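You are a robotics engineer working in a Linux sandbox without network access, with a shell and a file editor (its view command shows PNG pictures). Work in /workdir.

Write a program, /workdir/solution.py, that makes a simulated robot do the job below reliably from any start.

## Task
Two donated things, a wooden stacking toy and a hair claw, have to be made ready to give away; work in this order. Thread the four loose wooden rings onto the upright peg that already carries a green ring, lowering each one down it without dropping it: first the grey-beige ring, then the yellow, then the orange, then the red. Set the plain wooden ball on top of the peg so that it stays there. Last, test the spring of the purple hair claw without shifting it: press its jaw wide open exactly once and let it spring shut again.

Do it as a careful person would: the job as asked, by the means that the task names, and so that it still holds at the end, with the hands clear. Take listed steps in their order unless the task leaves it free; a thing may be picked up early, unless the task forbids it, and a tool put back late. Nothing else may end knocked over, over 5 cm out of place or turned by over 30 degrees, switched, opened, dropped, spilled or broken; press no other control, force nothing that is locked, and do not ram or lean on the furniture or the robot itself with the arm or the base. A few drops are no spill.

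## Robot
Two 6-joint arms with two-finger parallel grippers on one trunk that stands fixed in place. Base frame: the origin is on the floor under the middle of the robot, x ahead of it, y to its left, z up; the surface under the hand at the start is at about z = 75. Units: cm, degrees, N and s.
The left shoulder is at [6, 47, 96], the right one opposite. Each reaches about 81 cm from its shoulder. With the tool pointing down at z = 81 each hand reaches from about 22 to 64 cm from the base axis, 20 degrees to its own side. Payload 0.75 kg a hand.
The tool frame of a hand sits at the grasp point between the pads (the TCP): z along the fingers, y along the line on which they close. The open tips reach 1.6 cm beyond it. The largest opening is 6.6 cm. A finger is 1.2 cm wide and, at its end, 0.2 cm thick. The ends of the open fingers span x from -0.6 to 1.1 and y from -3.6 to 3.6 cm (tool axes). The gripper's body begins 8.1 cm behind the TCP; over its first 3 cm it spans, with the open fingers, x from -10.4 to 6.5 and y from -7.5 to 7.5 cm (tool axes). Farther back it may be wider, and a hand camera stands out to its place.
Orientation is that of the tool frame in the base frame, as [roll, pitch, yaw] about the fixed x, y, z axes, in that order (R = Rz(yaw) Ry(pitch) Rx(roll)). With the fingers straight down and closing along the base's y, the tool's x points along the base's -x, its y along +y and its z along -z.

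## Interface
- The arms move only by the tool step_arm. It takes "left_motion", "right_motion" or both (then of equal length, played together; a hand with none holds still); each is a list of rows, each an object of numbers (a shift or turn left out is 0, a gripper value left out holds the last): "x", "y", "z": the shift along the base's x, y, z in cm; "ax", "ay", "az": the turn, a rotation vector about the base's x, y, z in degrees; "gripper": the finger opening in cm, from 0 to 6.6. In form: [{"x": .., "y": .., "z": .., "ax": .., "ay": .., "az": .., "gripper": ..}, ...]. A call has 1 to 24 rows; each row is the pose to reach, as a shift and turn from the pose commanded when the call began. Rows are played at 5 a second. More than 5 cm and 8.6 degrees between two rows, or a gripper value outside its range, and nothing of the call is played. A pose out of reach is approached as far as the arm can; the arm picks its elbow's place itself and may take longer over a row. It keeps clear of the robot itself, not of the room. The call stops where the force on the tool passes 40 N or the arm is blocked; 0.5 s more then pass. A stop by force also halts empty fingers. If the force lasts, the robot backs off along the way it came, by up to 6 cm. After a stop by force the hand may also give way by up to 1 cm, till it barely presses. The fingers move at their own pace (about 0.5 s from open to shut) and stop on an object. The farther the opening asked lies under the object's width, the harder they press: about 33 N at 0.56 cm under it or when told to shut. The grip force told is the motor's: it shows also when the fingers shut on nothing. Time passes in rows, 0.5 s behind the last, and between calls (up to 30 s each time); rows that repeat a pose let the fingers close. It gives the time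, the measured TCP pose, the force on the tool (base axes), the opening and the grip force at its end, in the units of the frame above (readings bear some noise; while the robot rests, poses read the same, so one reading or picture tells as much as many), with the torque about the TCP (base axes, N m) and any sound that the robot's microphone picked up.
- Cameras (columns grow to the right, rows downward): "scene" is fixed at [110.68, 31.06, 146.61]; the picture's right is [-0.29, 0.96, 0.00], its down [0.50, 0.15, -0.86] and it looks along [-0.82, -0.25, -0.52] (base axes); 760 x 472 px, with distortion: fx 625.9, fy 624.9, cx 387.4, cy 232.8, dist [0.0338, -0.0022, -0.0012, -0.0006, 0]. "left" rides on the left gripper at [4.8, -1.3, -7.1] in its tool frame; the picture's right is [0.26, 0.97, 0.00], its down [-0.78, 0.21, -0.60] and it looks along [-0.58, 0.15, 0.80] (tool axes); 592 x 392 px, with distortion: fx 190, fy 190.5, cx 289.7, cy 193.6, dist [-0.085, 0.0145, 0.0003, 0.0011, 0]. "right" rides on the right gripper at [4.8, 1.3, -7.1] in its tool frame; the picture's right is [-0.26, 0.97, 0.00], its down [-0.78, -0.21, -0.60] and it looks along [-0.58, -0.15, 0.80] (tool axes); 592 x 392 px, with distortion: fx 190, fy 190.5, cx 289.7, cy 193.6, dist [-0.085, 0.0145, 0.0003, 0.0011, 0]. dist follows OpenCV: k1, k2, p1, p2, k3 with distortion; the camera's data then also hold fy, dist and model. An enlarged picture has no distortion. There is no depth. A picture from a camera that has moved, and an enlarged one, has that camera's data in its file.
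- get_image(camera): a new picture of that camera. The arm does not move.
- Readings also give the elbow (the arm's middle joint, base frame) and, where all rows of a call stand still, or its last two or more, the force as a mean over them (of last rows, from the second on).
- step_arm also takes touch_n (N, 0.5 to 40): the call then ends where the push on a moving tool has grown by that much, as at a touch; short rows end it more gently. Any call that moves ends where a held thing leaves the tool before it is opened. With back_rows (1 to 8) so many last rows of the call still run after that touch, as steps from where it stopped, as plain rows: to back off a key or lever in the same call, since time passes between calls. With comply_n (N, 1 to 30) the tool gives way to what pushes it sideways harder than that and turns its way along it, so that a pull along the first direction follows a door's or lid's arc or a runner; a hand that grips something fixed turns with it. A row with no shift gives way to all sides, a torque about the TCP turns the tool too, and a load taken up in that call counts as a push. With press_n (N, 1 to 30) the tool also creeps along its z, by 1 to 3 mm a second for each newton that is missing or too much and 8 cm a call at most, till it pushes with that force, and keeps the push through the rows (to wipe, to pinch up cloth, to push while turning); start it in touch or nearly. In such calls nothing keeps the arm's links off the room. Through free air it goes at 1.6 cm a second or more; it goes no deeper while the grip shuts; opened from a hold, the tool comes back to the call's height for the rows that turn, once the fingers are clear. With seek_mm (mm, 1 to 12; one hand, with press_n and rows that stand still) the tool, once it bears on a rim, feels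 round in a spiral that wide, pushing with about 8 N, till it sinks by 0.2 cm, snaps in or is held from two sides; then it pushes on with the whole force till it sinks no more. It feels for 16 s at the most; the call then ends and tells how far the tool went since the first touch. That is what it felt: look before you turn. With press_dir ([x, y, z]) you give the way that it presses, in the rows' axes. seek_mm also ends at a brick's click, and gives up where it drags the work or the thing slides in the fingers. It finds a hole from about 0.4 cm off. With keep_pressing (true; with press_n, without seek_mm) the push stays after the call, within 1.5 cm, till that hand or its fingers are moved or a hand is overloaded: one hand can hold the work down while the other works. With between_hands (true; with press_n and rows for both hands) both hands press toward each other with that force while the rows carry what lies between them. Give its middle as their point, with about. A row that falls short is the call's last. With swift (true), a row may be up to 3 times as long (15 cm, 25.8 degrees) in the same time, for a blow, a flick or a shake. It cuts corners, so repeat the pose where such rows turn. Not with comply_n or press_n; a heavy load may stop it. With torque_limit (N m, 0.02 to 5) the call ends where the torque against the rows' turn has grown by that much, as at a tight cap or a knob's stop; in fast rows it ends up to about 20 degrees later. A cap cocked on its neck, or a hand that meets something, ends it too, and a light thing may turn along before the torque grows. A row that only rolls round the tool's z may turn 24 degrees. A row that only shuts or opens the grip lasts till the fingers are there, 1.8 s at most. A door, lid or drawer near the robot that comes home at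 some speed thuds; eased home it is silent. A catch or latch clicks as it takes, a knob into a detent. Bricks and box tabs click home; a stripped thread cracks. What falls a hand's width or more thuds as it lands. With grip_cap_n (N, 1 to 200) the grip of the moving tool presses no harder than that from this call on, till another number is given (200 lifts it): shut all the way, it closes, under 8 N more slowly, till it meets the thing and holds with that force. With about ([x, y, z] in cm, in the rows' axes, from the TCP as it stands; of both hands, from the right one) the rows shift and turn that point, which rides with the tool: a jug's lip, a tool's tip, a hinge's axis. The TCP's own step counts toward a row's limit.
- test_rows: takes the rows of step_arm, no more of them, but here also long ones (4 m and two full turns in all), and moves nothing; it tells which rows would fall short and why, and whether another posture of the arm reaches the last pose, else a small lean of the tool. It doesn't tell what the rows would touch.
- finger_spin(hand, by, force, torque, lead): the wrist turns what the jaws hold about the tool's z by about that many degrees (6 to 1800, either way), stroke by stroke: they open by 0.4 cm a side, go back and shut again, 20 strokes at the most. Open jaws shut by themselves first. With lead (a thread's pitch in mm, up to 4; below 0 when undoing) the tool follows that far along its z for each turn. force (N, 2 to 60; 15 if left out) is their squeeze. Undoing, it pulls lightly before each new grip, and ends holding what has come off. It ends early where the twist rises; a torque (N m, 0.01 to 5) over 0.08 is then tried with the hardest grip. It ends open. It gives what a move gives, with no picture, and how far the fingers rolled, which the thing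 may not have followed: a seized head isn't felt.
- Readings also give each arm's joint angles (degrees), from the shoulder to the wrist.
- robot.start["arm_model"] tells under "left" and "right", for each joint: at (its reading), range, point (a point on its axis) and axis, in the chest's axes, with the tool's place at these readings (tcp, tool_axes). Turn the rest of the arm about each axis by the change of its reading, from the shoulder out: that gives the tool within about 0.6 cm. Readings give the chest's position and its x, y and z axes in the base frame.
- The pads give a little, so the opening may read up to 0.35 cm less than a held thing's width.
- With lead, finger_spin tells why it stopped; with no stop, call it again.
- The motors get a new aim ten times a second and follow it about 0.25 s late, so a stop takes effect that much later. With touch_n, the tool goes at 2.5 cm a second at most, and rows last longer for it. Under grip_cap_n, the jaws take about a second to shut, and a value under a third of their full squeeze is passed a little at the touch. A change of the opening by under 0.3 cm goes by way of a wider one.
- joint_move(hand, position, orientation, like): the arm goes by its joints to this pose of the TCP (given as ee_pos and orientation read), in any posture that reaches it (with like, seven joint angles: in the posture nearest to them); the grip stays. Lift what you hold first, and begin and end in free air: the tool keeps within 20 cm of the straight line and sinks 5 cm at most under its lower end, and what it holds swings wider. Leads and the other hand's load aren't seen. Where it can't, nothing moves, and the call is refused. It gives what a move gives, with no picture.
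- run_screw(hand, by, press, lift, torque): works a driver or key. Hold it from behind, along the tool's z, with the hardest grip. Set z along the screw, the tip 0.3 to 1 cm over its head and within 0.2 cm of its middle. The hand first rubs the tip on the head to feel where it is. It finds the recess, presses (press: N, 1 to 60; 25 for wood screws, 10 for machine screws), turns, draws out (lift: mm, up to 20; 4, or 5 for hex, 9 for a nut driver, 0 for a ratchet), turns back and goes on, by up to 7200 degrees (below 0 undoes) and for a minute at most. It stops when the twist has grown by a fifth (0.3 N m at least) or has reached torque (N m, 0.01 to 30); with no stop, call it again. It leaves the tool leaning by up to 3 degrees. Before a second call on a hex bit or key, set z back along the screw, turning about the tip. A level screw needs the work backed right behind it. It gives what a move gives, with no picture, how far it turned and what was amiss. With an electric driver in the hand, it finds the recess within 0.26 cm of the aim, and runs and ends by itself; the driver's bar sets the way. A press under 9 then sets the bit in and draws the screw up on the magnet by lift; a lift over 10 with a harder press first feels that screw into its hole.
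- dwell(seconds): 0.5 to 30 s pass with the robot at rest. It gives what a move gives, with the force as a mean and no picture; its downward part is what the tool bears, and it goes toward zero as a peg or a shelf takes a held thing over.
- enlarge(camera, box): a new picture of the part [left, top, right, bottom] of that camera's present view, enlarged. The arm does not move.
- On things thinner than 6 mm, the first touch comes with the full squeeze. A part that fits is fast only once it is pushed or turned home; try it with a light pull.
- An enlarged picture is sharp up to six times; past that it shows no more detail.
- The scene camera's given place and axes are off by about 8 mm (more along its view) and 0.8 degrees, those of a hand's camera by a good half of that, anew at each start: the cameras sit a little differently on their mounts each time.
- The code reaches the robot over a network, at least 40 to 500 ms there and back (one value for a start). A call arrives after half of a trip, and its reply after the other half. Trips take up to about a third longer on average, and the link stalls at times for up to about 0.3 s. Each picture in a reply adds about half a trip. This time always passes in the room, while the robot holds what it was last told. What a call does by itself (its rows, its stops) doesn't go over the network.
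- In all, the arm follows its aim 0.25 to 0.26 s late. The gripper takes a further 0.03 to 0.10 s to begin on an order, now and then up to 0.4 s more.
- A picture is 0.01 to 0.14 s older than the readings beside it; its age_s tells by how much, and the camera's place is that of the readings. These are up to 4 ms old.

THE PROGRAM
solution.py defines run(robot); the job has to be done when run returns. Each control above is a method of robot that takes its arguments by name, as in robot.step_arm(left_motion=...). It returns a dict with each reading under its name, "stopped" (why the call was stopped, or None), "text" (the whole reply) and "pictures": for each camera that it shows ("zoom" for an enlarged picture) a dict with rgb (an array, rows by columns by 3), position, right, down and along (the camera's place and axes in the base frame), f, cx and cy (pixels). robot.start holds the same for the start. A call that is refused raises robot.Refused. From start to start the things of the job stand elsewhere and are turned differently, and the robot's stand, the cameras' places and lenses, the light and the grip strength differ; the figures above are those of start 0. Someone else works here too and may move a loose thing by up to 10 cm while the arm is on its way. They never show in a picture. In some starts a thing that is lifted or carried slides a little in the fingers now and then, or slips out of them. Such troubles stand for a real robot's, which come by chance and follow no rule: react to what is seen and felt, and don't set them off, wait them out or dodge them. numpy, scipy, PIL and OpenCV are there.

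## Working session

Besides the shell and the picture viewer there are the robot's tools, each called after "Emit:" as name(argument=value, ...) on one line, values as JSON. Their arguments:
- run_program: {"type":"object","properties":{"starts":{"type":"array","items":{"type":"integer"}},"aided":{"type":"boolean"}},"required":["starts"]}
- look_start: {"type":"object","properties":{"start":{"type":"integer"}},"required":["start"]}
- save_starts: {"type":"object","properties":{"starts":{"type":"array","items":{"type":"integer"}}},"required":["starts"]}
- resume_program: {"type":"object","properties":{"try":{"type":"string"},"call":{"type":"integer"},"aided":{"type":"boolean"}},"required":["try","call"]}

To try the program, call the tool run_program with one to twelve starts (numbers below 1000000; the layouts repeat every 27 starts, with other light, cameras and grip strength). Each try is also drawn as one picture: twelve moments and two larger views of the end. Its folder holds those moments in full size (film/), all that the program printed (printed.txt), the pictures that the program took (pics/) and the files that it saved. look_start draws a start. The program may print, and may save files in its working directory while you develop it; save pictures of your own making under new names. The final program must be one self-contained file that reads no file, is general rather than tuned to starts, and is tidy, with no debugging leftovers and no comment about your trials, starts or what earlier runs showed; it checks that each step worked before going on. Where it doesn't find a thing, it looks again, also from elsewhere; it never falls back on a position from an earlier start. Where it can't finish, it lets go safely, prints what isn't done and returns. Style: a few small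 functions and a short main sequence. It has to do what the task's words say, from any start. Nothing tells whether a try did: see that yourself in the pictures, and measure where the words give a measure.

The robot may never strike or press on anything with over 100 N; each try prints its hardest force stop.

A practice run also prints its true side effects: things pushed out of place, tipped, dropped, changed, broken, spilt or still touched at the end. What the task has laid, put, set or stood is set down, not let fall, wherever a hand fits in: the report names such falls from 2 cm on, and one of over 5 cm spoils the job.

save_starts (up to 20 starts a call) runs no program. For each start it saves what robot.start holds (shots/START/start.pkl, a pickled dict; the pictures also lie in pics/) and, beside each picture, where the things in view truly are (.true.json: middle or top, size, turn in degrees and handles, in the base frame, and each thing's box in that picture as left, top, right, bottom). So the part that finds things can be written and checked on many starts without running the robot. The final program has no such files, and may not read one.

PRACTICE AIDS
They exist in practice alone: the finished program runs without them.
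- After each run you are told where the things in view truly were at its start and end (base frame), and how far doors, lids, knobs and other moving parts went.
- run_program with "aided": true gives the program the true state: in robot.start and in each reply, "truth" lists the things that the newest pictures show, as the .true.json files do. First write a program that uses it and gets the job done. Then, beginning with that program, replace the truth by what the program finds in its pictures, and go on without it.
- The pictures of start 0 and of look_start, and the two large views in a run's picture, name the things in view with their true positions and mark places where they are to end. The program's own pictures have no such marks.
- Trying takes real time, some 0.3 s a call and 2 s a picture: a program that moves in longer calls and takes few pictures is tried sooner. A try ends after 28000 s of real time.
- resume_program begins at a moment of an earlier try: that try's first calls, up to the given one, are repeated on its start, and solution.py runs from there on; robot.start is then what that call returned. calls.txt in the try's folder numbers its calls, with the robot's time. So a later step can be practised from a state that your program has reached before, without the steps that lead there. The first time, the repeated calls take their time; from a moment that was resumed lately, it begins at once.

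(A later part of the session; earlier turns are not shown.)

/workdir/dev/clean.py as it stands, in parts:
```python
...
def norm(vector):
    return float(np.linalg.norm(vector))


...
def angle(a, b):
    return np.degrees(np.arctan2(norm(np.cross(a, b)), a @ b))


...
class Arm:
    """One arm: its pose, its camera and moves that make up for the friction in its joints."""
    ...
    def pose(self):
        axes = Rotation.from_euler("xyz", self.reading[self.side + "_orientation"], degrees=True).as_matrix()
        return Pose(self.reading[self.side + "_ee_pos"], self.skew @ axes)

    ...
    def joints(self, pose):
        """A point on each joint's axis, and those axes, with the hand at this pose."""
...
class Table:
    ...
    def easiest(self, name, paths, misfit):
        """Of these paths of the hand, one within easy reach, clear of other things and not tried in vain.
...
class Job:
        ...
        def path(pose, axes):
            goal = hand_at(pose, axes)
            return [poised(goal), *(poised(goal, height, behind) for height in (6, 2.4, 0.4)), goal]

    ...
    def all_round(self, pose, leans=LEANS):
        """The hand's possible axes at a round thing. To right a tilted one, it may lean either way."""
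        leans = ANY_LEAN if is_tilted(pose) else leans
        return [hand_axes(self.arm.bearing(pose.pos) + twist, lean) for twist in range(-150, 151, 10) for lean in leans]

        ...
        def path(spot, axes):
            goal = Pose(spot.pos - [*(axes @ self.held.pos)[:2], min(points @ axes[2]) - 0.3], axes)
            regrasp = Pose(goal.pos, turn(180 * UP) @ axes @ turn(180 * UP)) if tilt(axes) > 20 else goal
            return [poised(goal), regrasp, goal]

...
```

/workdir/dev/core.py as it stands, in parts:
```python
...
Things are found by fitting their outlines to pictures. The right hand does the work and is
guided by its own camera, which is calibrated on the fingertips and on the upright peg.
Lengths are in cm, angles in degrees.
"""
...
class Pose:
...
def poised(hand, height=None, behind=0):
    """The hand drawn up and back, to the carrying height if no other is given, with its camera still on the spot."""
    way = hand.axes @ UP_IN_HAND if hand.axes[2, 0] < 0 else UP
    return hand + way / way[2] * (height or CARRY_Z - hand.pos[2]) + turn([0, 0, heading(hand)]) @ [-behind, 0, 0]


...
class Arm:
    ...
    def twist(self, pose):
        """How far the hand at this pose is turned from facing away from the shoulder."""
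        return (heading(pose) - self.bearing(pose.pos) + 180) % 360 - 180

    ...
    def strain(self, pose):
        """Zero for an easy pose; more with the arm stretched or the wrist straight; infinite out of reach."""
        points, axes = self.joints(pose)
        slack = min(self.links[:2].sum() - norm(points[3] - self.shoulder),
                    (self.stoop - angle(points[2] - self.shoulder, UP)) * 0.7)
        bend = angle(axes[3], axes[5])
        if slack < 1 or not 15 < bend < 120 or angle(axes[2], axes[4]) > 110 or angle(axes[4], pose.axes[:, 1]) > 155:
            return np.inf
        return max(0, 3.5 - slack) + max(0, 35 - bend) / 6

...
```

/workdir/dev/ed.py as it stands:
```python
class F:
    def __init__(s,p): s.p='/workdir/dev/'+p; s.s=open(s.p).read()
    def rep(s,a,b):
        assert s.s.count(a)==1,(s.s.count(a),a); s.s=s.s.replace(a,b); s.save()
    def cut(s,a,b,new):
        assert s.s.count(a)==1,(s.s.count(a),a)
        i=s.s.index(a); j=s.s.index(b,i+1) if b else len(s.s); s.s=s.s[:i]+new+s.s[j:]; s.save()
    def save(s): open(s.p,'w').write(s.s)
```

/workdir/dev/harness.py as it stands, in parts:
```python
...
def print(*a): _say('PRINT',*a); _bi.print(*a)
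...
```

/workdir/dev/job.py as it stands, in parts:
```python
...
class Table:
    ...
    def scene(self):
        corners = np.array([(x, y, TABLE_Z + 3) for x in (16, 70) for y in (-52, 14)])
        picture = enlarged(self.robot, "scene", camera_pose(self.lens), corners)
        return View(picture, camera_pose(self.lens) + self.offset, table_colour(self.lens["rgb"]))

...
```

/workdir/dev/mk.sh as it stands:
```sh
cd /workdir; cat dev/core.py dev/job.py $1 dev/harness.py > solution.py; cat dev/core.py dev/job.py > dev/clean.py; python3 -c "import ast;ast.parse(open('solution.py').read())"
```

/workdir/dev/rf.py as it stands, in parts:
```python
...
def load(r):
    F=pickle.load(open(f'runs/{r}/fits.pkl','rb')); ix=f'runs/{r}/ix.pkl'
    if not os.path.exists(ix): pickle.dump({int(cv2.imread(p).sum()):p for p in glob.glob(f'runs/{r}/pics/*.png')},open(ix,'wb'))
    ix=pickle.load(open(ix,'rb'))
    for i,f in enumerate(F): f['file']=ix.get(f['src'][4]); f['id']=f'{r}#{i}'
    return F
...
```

```bash
cd /workdir; grep -n 'ball' runs/039_start49/out.txt | head -8 | cut -c1-220; ls shots | head -50; python3 - <<'E'
import json,glob,re
import numpy as np
for f in sorted(glob.glob('shots/*/pics/*scene.true.json'), key=lambda s:int(s.split('/')[1])):
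    d=json.load(open(f))
    things=d if isinstance(d,list) else d.get('things',d)
    out=[]
    for t in things:
        if 'ball' in t.get('name',''):
            p=t.get('middle') or t.get('top')
            print(f.split('/')[1], p, round(float(np.hypot(p[0]-6,p[1]+47)),1))
E
```

```text
7:  2     2s   fit#5 ball share 1.00 like 0.98 ok d [-0.6   0.15 -0.64] [ 0. -0.  0.] err [-2.3  -1.35 -0.64] true [56.9, 3.1, 77.2] tilt 0
29: 13    17s   fit#16 ball share 1.00 like 1.00 ok d [ 0.04  0.14 -0.08] [-0. -0.  0.] err [-0.86  1.84 -0.08] true [56.9, 3.1, 77.2] tilt 0
38: 16    21s   fit#22 ball share 1.00 like 0.98 ok d [-0.25 -2.5  -0.89] [-0.  0.  0.] err [-1.1  -0.67 -0.97] true [56.9, 3.1, 77.2] tilt 0
48: 19    25s   fit#29 ball share 1.00 like 0.97 ok d [-0.33 -0.07 -0.4 ] [-0. -0. -0.] err [-1.43 -0.73 -1.36] true [56.9, 3.1, 77.2] tilt 0
117: 57    92s   fit#59 ball share 1.00 like 1.00 ok d [-0.34 -0.07 -0.41] [ 0. -0. -0.] err [-1.44 -0.73 -1.38] true [56.9, 3.1, 77.2] tilt 0
183: 94   158s   fit#87 ball share 1.00 like 0.99 ok d [-0.34 -0.07 -0.41] [0. 0. 0.] err [-1.44 -0.73 -1.38] true [56.9, 3.1, 77.2] tilt 0
242:127   219s   fit#112 ball share 1.00 like 1.00 ok d [-0.34 -0.07 -0.41] [-0. -0. -0.] err [-1.44 -0.73 -1.38] true [56.9, 3.1, 77.2] tilt 0
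292:156   271s > pick ball
0
1
10
11
12
13
14
15
16
17
18
19
2
20
21
22
221
23
24
25
26
27
28
29
3
30
31
32
33
34
35
36
37
38
39
4
5
6
7
8
9Traceback (most recent call last):
  File "<stdin>", line 10, in <module>
TypeError: 'NoneType' object is not subscriptable
```

```bash
cd /workdir; ls shots/22 shots/22/pics; cat shots/22/pics/*scene.true.json | head -c 1500; echo; cat dev/harness.py
```

```text
shots/22:
pics
start.pkl

shots/22/pics:
000_left.json
000_left.png
000_left.true.json
000_right.json
000_right.png
000_right.true.json
000_scene.json
000_scene.png
000_scene.true.json
{"time_s": 0.0, "things": [{"name": "stacking ring", "centre": [62.6, -16.4, 75.9], "size": [6.4, 6.1, 1.8], "yaw": 112.0, "tilt": 0, "foot_top_z": [75.0, 76.8], "box": [457, 329, 486, 357]}, {"name": "stacking peg", "centre": [44.3, -25.0, 81.3], "size": [7.2, 7.2, 12.6], "yaw": 87.0, "tilt": 0, "foot_top_z": [75.0, 87.6], "box": [367, 322, 399, 356]}, {"name": "stacking ring", "centre": [52.2, -10.4, 75.9], "size": [5.8, 5.5, 1.8], "yaw": -114.0, "tilt": 0, "foot_top_z": [75.0, 76.8], "box": [429, 288, 453, 313]}, {"name": "stacking ring", "centre": [46.5, -36.7, 75.9], "size": [5.4, 5.1, 1.8], "yaw": 62.0, "tilt": 0, "foot_top_z": [75.0, 76.8], "box": [354, 379, 379, 406]}, {"name": "stacking ring", "centre": [27.8, -25.9, 75.9], "size": [4.9, 4.7, 1.8], "yaw": -115.0, "tilt": 0, "foot_top_z": [75.0, 76.8], "box": [309, 301, 330, 322]}, {"name": "wooden ball", "centre": [56.9, 3.1, 77.2], "size": [4.6, 4.6, 4.5], "yaw": 27.0, "tilt": 0, "foot_top_z": [75.0, 79.5], "box": [471, 252, 491, 271]}, {"name": "hair claw jaw", "centre": [40.8, 0.0, 76.7], "moves": "turns", "axis": [0.0, -1.0, 0.0], "pivot": [39.6, 0.0, 78.1], "now": -0.0, "shut_open": [0.0, 60.0], "box": [405, 227, 427, 262]}, {"name":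 "packing card", "centre": [52.0, 59.0, 75.0], "size": [12.7, 7.6, 0.0], "yaw": -90.0, "tilt": 0, "foot_top_z": [75.0, 75.0], "box": [514, 94, 550, 130]}, {"name": "gift box lid", "centre": [59.9, 27.0, 83.9], "size": [28.0, 18.0, 2.0], "yaw": -88.0, "tilt": 0, "foot_top_z": [82.9, 8


# ======================= development harness =======================
import pickle as _pk, time as _tm, traceback as _tb, sys as _sys
np.set_printoptions(precision=2,suppress=True,linewidth=200)
_LOG=[]; _OUT=[]; _IMS=[]; _ST={'truth':{},'t':0}
def _say(*a): _OUT.append(f"{len(_LOG)-1:3d} {_ST['t']:5.0f}s "+' '.join(str(x) for x in a))
def _things(r):
    out={}
    for t in r.get('truth') or []:
        n=t['name']
        if n=='stacking ring': n=min({'green':6.8,'grey-beige':6.4,'yellow':5.8,'orange':5.4,'red':4.9}.items(),key=lambda kv:abs(kv[1]-max(t['size'])))[0]
        out[{'stacking peg':'peg','wooden ball':'ball'}.get(n,n)]=t
    return out
class _Rec:
    def __init__(s,r): s._r=r; s.start=r.start; s.Refused=r.Refused; _LOG.append(('start',{},r.start)); _ST['truth']=_things(r.start)
    def __getattr__(s,n):
        f=getattr(s._r,n)
        def g(**k):
            r=f(**k); _LOG.append((n,k,r)); _ST['t']=r.get('time',_ST['t'])
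            if r.get('pictures'): _ST['truth']=_things(r)
            ex=[l for l in r['text'].split('\n') if not l.startswith(('left_','right_','chest','time','right joints allow','left joints allow','taken','stops so far')) and 'times;' not in l]
            if ex or r.get('stopped'): _say('!!',r.get('stopped'),ex)
            return r
        return g
def _name(shape):
    c=shape[0].colour
    return {'wood':'peg','purple':'claw'}.get(c,c)
_FITS=[]; _init=View.__init__
def _ini(self,picture,pose,tint,in_front=()):
    _init(self,picture,pose,tint,in_front); self._src=(sum(len(r.get('pictures',{}))>0 for n,k,r in _LOG[1:]),{a:b for a,b in picture.items() if a!='rgb'},(pose.pos,pose.axes),tint,int(picture['rgb'].sum()))
View.__init__=_ini
_refine=View.refine
def _ref(self,*a,**k):
    out=_refine(self,*a,**k); _ST.setdefault('ref',[]).append(out); return out
View.refine=_ref
_fit=View.match
def _ft(self,shape,expected,*a,**k):
    _ST['ref']=[]; res=_fit(self,shape,expected,*a,**k); n=_name(shape); t=_ST['truth'].get(n); e=''; true=None
    p,share=next((r for r in _ST['ref'] if r[0] is res[0]),(expected,0)); out=res[1]>GOOD_MATCH
    if t: true=np.array(t['centre'])+[0,0,6.3*(n=='peg')]; e=f"err {p.pos-true} true {t['centre']} tilt {t.get('tilt')}"
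    if n=='claw' and 'hair claw jaw' in _ST['truth']: t=_ST['truth']['hair claw jaw']; true=np.array(t['pivot']); e=f"err {p.pos-true} true {t['pivot']} {t['axis']} now {t['now']}"
    lk=self.likeness(shape,p,np.zeros((1,6)),.25,np.nan)[0] if share else 0; d=expected.step_to(p)
    _say(f"  fit#{len(_IMS)} {n} share {share:.2f} like {lk:.2f} {'ok' if out else 'NO'} d {d[:3]} {d[3:].round(1)} {e}")
    im=self.rgb[...,::-1].copy(); pl,_,_,seen=self.outline(shape,p)
    for u,s in zip(self.project(pl),seen): cv2.circle(im,tuple(int(round(np.clip(v,-1e4,1e4))) for v in u),1,(0,255,0) if s else (255,0,255),-1)
    cv2.putText(im,f'#{len(_IMS)} c{len(_LOG)-1} {n} {share:.2f} {lk:.2f}',(4,im.shape[0]-8),0,.8,(0,0,255),2)
    _FITS.append(dict(src=self._src,hidden=cv2.imencode('.png',self.hidden)[1],name=n,parts=len(shape),expected=(expected.pos,expected.axes),a=a,k=k,true=true,got=(p.pos,p.axes),share=share,score=res[1],ball=shape[0].points[:,2].max()>2.5,ok=bool(out),by=[f.name for f in _tb.extract_stack()[-9:-1] if f.name!='g']))
    _IMS.append(cv2.imencode('.jpg',im)[1])
    return res
View.match=_ft
def _trace(cls,n):
    f=getattr(cls,n)
    def g(self,*a,**k):
        _say('>',n,*[x for x in a if isinstance(x,(str,int,float,list))]); r=f(self,*a,**k); arm=getattr(self,'arm',self)
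        _say('<',n,(r.pos if isinstance(r,Pose) else r),'at',arm.pose.pos,'lean',round(angle(arm.pose.axes[:,2],-UP)),'w',arm.width); return r
    setattr(cls,n,g)
for _n in ['survey','pick','align','lower','calibrate_mount','calibrate_skew','test_claw','put_back','is_seated','let_go']:
    for _c in (Job,Table):
        if hasattr(_c,_n): _trace(_c,_n)
import builtins as _bi
def print(*a): _say('PRINT',*a); _bi.print(*a)
_move=Arm.move
def _mv(self,goal,*a,**k):
    d=goal.pos-self.pose.pos; r=_move(self,goal,*a,**k); _say('    mv',d,'miss',self.pose.pos-goal.pos,'F',self.reading[self.side+'_wrist_force'],'w',self.width); return r
Arm.move=_mv
_grip=Arm.grip
def _gr(self,*a,**k):
    _grip(self,*a,**k); _say('    grip',a,self.width,self.reading['right_finger_force'],self.pose.pos)
Arm.grip=_gr
_hole=View.hole_axes
def _ho(self,ball):
    K=[]; p=np.percentile
    def pp(*a,**k): K.append(p(*a,**k)); return K[-1]
    np.percentile=pp; r=_hole(self,ball); np.percentile=p
    _say('HOLE shade',round(float(K[-1].min()),2),'view',r is not None and round(angle(r[:,2],ball-self.pose.pos)),'tilt',r is not None and round(angle(r[:,2],UP)),'true',_ST['truth'].get('ball',{}).get('tilt')); return r
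View.hole_axes=_ho
_fh=Job.find_hole
def _fh2(self):
    r=_fh(self); _say('HOLE off by',round(angle(r[:,2],self.held.axes[:,2])),'in hand',-r[:,2]); return r
Job.find_hole=_fh2
_op=Job.over_peg
def _op2(self,t,gap,*a): _ST['gap']=gap; return _op(self,t,gap,*a)
Job.over_peg=_op2
_fpg=Job.follow_peg
def _fpg2(self):
    peg=_fpg(self); n=self.table.in_hand
    if 'lower' in [f.name for f in _tb.extract_stack()]:
        o=(self.arm.pose@self.held)(-HEIGHT[n]*UP)-peg(_ST['gap']*UP); _say('OFFSET',round(norm(o),2),n,round(_ST['gap'],1),o,'pegtilt',round(angle(peg.axes[:,2],UP),1))
    return peg
Job.follow_peg=_fpg2
_run=run
def run(robot):
    t=_tm.process_time()
    try: _run(_Rec(robot))
    except Exception: _say(_tb.format_exc()); _bi.print(_tb.format_exc()[-100:])
    finally:
        _say('cpu',_tm.process_time()-t)
        open('out.txt','w').write('\n'.join(_OUT)+'\n'); _pk.dump(_IMS,open('ims.pkl','wb')); _pk.dump(_FITS,open('fits.pkl','wb'))
        if type(robot).__name__!='Replay':
            for i,(n,k,r) in enumerate(_LOG): _LOG[i]=(n,k,{**r,'pictures':{c:{a:b for a,b in p.items() if a!='rgb'} for c,p in r.get('pictures',{}).items()}})
            _pk.dump(_LOG,open('log.pkl','wb'))
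```

```bash
cd /workdir; cat > /tmp/sl.py <<'E'
import pickle,glob,sys,numpy as np
sys.path.insert(0,'dev')
import clean as C
rows=[]
class R: pass
for f in sorted(glob.glob('runs/0[23]*/log.pkl')):
    try: L=pickle.load(open(f,'rb'))
    except Exception as e: continue
    r=R(); r.start=dict(L[0][2])
    if 'arm_model' not in r.start: continue
    r.start['pictures']={k:{**v,'rgb':np.full((30,30,3),200,np.uint8)} for k,v in r.start['pictures'].items()}
    if 'right' not in r.start['pictures']: continue
    a=C.Arm(r,'right')
    for i,(n,k,x) in enumerate(L):
        if n=='step_arm' and 'right_motion' in k:
            a.reading=x; p,ax=a.joints(a.pose)
            sl=a.links[:2].sum()-C.norm(p[3]-a.shoulder); st=a.stoop-C.angle(p[2]-a.shoulder,C.UP)
            rows.append((sl,st,x['right_joint angles'][3],C.norm(x['right_wrist_force']),f.split('/')[1],i,C.angle(a.pose.axes[:,2],-C.UP)))
print(a.links,a.stoop)
A=np.array([r[:4] for r in rows])
for lo,hi in zip([-9,1,1.5,2,2.5,3,4,5,7,10],[1,1.5,2,2.5,3,4,5,7,10,99]):
    m=(A[:,0]>=lo)&(A[:,0]<hi)
    if m.any(): print(lo,hi,m.sum(),'elbow',A[m,2].mean().round(),'F',np.percentile(A[m,3],[50,90,100]).round(1))
for r in rows:
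    if r[3]>24: print(np.round(r[:4],1),r[4:6],round(r[6]))
E
python3 /tmp/sl.py
```

```text
[30.58770178 29.99948833 19.97085126] 81.23936689507767
-9 1 14 elbow 23.0 F [17.7 26.7 27.9]
1 1.5 23 elbow 34.0 F [14.9 25.3 28.2]
1.5 2 15 elbow 39.0 F [15.8 29.4 31.6]
2 2.5 29 elbow 43.0 F [14.9 26.2 30.9]
2.5 3 51 elbow 46.0 F [15.2 24.9 30.4]
3 4 245 elbow 50.0 F [13.5 25.  31.9]
4 5 241 elbow 56.0 F [12.1 23.  28.5]
5 7 708 elbow 63.0 F [ 9.8 19.  25.5]
7 10 852 elbow 72.0 F [ 7.7 16.4 24.3]
10 99 6046 elbow 112.0 F [ 4.7  9.6 27.8]
[ 1.  21.8 32.4 25.4] ('021_start24', 174) 38
[ 3.3  6.4 49.  27.4] ('021_start9', 36) 42
[ 3.1 27.5 47.8 26.4] ('021_start9', 192) 26
[ 7.  39.9 66.8 24.3] ('022_start18', 35) 18
[ 3.2  9.3 48.6 25. ] ('022_start18', 190) 35
[ 3.3  9.3 49.1 26.6] ('022_start18', 193) 36
[ 5.2 33.  59.1 24.3] ('022_start18', 194) 35
[ 4.2 30.3 54.2 24.4] ('022_start19', 172) 31
[ 3.8 42.2 51.9 25. ] ('023_start27', 247) 29
[ 3.7 25.6 51.1 25.5] ('023_start27', 265) 34
[ 3.7 36.6 51.6 26.2] ('024_start33', 30) 25
[ 4.9 28.2 57.7 25.8] ('024_start36', 176) 26
[ 5.2 22.8 59.1 24.5] ('024_start36', 184) 26
[ 2.9 35.8 47.1 30.4] ('024_start36', 190) 26
[ 3.9 42.4 52.3 27. ] ('025_start27', 250) 29
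[ 2.2 22.4 42.3 24.4] ('025_start3', 258) 37
[ 2.5 24.7 44.1 26.3] ('027_start110', 167) 33
[ 4.6 30.9 56.  25.4] ('027_start110', 192) 33
[ 2.8 25.7 46.5 27.5] ('028_start110', 172) 33
[ 3.2 28.4 48.4 27.3] ('028_start121', 31) 23
[ 3.1 12.3 47.8 24.3] ('028_start121', 169) 39
[ 5.  32.  58.  28.1] ('032_start221', 231) 26
[ 5.1 26.  58.4 25.2] ('032_start221', 240) 26
[ 5.1 26.2 58.5 25.5] ('032_start221', 242) 26
[ 5.2 27.6 58.8 24.9] ('032_start221', 274) 26
[ 1.6 34.  37.2 25.4] ('032_start221', 278) 27
[ 2.5 36.5 43.9 28. ] ('032_start221', 334) 31
[ 3.3 32.5 48.8 31.6] ('032_start225', 175) 26
[ 3.2  8.4 48.6 25.4] ('032_start234', 193) 35
[ 3.3  8.4 49.3 24.2] ('032_start234', 195) 35
[ 3.4  8.5 49.5 27.5] ('032_start234', 197) 35
[ 4.8 31.8 57.1 26.7] ('032_start234', 200) 35
[ 3.9 48.3 52.3 26.6] ('033_start0', 20) 27
[ 3.4 44.5 49.5 29.8] ('033_start0', 26) 29
[ 3.9 30.2 52.6 28.6] ('033_start4', 65) 24
[ 6.2 17.1 63.5 25.2] ('033_start4', 81) 36
[ 4.2 30.8 54.  24.8] ('035_start40', 225) 23
[ 4.9 31.5 57.6 26. ] ('036_start45', 194) 34
[ 6.7 19.7 65.8 24.1] ('036_start45', 203) 27
[ 3.  27.1 47.8 29.9] ('036_start45', 206) 27
[ 4.3 32.8 54.8 28.1] ('036_start45', 212) 23
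[ 4.7 30.4 57.  24.5] ('036_start45', 497) 36
[ 3.1 23.6 48.5 31.9] ('036_start45', 587) 44
[ 3.3 30.8 49.2 25.3] ('036_start45', 755) 14
[ 4.2 25.1 54.4 28.5] ('036_start45', 792) 52
[ 2.3 25.5 43.2 25.6] ('036_start46', 203) 22
[ 22.6  40.1 113.6  27.8] ('036_start46', 268) 26
[ 4.3 43.  54.7 24.3] ('036_start47', 209) 20
[ 4.  38.3 52.8 24.5] ('036_start47', 243) 40
[ 19.5  44.3 105.9  25.7] ('036_start47', 282) 35
[ 4.5 30.6 55.5 24.4] ('037_start46', 188) 31
[ 2.7 35.1 45.8 24.9] ('037_start47', 220) 30
[ 4.7 32.7 56.5 25.8] ('038_start44', 23) 28
[ 4.5 32.4 55.7 24. ] ('038_start44', 189) 23
[ 0.6 19.4 27.5 26.6] ('038_start44', 198) 7
[ 2.1 25.8 41.2 26.1] ('038_start44', 220) 18
[ 6.8 32.6 66.1 24.1] ('038_start44', 485) 48
[ 3.2  8.1 48.9 26.3] ('038_start45', 182) 35
[ 3.3  8.1 49.2 29.8] ('038_start45', 183) 35
[ 3.3  8.9 49.3 25.4] ('038_start45', 184) 36
[ 1.6 15.7 37.3 31.6] ('038_start45', 238) 49
[ 3.4  5.4 49.5 24.6] ('038_start45', 273) 49
[ 4.5 30.  55.9 25. ] ('038_start45', 426) 39
[ 5.3 30.1 59.5 24.4] ('038_start45', 556) 39
[ 4.7 30.3 56.6 28.1] ('038_start45', 558) 39
[ 3.3  5.5 49.4 26.4] ('038_start45', 598) 49
[ 3.3  4.9 49.3 24.7] ('038_start45', 600) 49
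[ 1.6 16.5 37.9 29.2] ('038_start45', 601) 49
[ 1.5 15.9 36.7 28. ] ('038_start45', 645) 49
[ 2.1 24.7 41.7 28.8] ('038_start46', 36) 20
[ 0.8 20.5 30.  27.9] ('038_start46', 194) 7
[ 2.9 33.4 47.  26.4] ('038_start47', 280) 45
[ 3.7 38.  51.8 26.6] ('039_start48', 305) 43
[ 1.8 32.5 39.3 29.6] ('039_start48', 355) 42
[ 4.9 43.1 57.6 25.4] ('039_start48', 386) 38
[ 2.3 10.1 42.8 30.9] ('039_start49', 162) 35
[ 0.8 -0.6 29.2 26.8] ('039_start49', 169) 36
[ 1.5 22.8 36.3 28.2] ('039_start49', 200) 17
[ 3.9 30.7 52.5 27.1] ('039_start50', 66) 19
[ 2.6 21.6 44.9 30.4] ('039_start50', 246) 44
[ 1.3 22.4 35.5 24.7] ('039_start50', 348) 10
[ 3.8  7.1 52.  27.7] ('039_start50', 367) 47
[ 1.6 18.5 37.9 25.8] ('039_start50', 372) 47
[ 3.8  5.2 51.7 27.2] ('039_start51', 175) 47
[ 3.3 28.2 49.1 24.1] ('039_start51', 375) 26
```

```bash
cd /workdir; cp dev/clean.py dev/final_v4pre.py; cd dev; python3 - <<'E'
from ed import F
F('core.py').rep("return max(0, 3.5 - slack) +","return max(0, 4.5 - slack) +")
F('core.py').rep("""guided by its own camera, which is calibrated on the fingertips and on the upright peg.
Lengths""","""guided by its own camera, which is calibrated on the fingertips and on the upright peg.
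The left hand's camera checks that the ball's hole faces down. Lengths""")
E
cd ..; sh dev/mk.sh; head -8 dev/clean.py; cat > /tmp/ln.py <<'E'
import pickle,json,sys,numpy as np
sys.path.insert(0,'dev')
import clean as N, final_v4pre as O
class R:
    Refused=KeyError
    def test_rows(s,**k): return {'text':''}
for s in range(27):
    r=R(); r.start=pickle.load(open(f'shots/{s}/start.pkl','rb'))
    T={}
    for t in json.load(open(f'shots/{s}/pics/000_scene.true.json'))['things']:
        n=t['name']
        if n=='stacking ring': n=min({'green':6.8,'grey-beige':6.4,'yellow':5.8,'orange':5.4,'red':4.9}.items(),key=lambda kv:abs(kv[1]-max(t['size'])))[0]
        T[{'stacking peg':'peg','wooden ball':'ball'}.get(n,n)]=t
    line=[]
    for name in ['grey-beige','yellow','orange','red','ball']:
        if name not in T: continue
        res=[]
        for C in (O,N):
            j=C.Job(r); tb=j.table
            tb.places={n:C.Pose(np.array(t['centre'])+[0,0,6.3*(n=='peg')]) for n,t in T.items() if n in C.HEIGHT}
            def grasp(pose,axes):
                depth = 0.6 if name == "ball" else 1.6 + (0.7 + 0.414 * axes[2, 0]) / axes[2, 2]
                return C.Pose(pose.pos - axes @ [0.45, 0, depth], axes)
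            def path(p,a):
                g=grasp(p,a); return [C.poised(g),*(C.poised(g,h,0) for h in (6,2.4,.4)),g]
            p=tb.places[name]
            g=tb.easiest(name,[path(p,a) for a in j.all_round(p)],lambda a:C.angle(a@C.UP_IN_HAND,C.UP))[-1]
            res.append((round(C.angle(g.axes[:,2],-C.UP)),round(j.arm.twist(g))))
        if res[0]!=res[1] or res[1][0]>30: line.append(f"{name} {res[0]}->{res[1]}")
    print(s,'; '.join(line))
E
python3 /tmp/ln.py
```

```text
"""Thread the rings and the ball onto the stacking peg, then test the hair claw's spring.

Things are found by fitting their outlines to pictures. The right hand does the work and is
guided by its own camera, which is calibrated on the fingertips and on the upright peg.
The left hand's camera checks that the ball's hole faces down. Lengths are in cm, angles in degrees.
"""
from collections import namedtuple
from contextlib import suppress
0 
1 grey-beige (20, 0)->(25, 10); ball (25, 0)->(30, -10)
2 ball (30, 0)->(35, 10)
3 ball (35, 0)->(35, 0)
4 ball (20, 0)->(25, -10)
5 
6 
7 
8 
9 ball (25, 0)->(30, 20)
10 ball (25, 0)->(30, 20)
11 
12 grey-beige (25, 0)->(30, 20); ball (30, 0)->(35, 0)
13 ball (40, 0)->(40, 0)
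14 
15 ball (35, -10)->(35, 0)
16 ball (35, 0)->(35, 0)
17 grey-beige (25, 0)->(30, 20); ball (20, 0)->(25, 0)
18 ball (35, 0)->(35, 0)
19 grey-beige (25, 0)->(30, 20); ball (35, 0)->(35, 0)
20 ball (25, 0)->(30, 20)
21 
22 grey-beige (25, 0)->(30, 20); ball (40, 0)->(40, 0)
23 
24 ball (40, 0)->(40, 0)
25 ball (25, 0)->(30, 10)
26 
```

```bash
cd /workdir; python3 - <<'E'
import ast,re,collections
s=open('dev/clean.py').read(); t=ast.parse(s)
words=collections.Counter(re.findall(r'[A-Za-z_]\w*',s))
print('single-use defs',[n.name for n in ast.walk(t) if isinstance(n,(ast.FunctionDef,ast.ClassDef)) and words[n.name]<2])
st={n.attr for n in ast.walk(t) if isinstance(n,ast.Attribute) and isinstance(n.ctx,ast.Store)}
ld={n.attr for n in ast.walk(t) if isinstance(n,ast.Attribute) and isinstance(n.ctx,ast.Load)}
print('attrs never read',st-ld)
for f in [t]+[n for n in ast.walk(t) if isinstance(n,ast.FunctionDef)]:
    a={n.id for n in ast.walk(f) if isinstance(n,ast.Name) and isinstance(n.ctx,ast.Store)}|{n.arg for n in ast.walk(f) if isinstance(n,ast.arg)}
    b={n.id for n in ast.walk(f) if isinstance(n,ast.Name) and isinstance(n.ctx,ast.Load)}
    if a-b-{'_'}: print(getattr(f,'name','module'),a-b-{'_'})
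print(max(map(len,s.split('\n'))), [w for w in ('open(','truth','pickle','debug','trial','TODO') if w in s])
print(sorted(((n.end_lineno-n.lineno+1,n.name) for n in ast.walk(t) if isinstance(n,ast.FunctionDef)),reverse=True)[:5])
E
cp dev/clean.py solution.py; cp dev/clean.py dev/final_v4.py
```

```text
single-use defs ['__call__', '__matmul__', '__add__']
attrs never read set()
120 []
[(25, 'straddle'), (23, 'refine'), (21, 'put_back'), (20, 'lower'), (20, 'easiest')]
```

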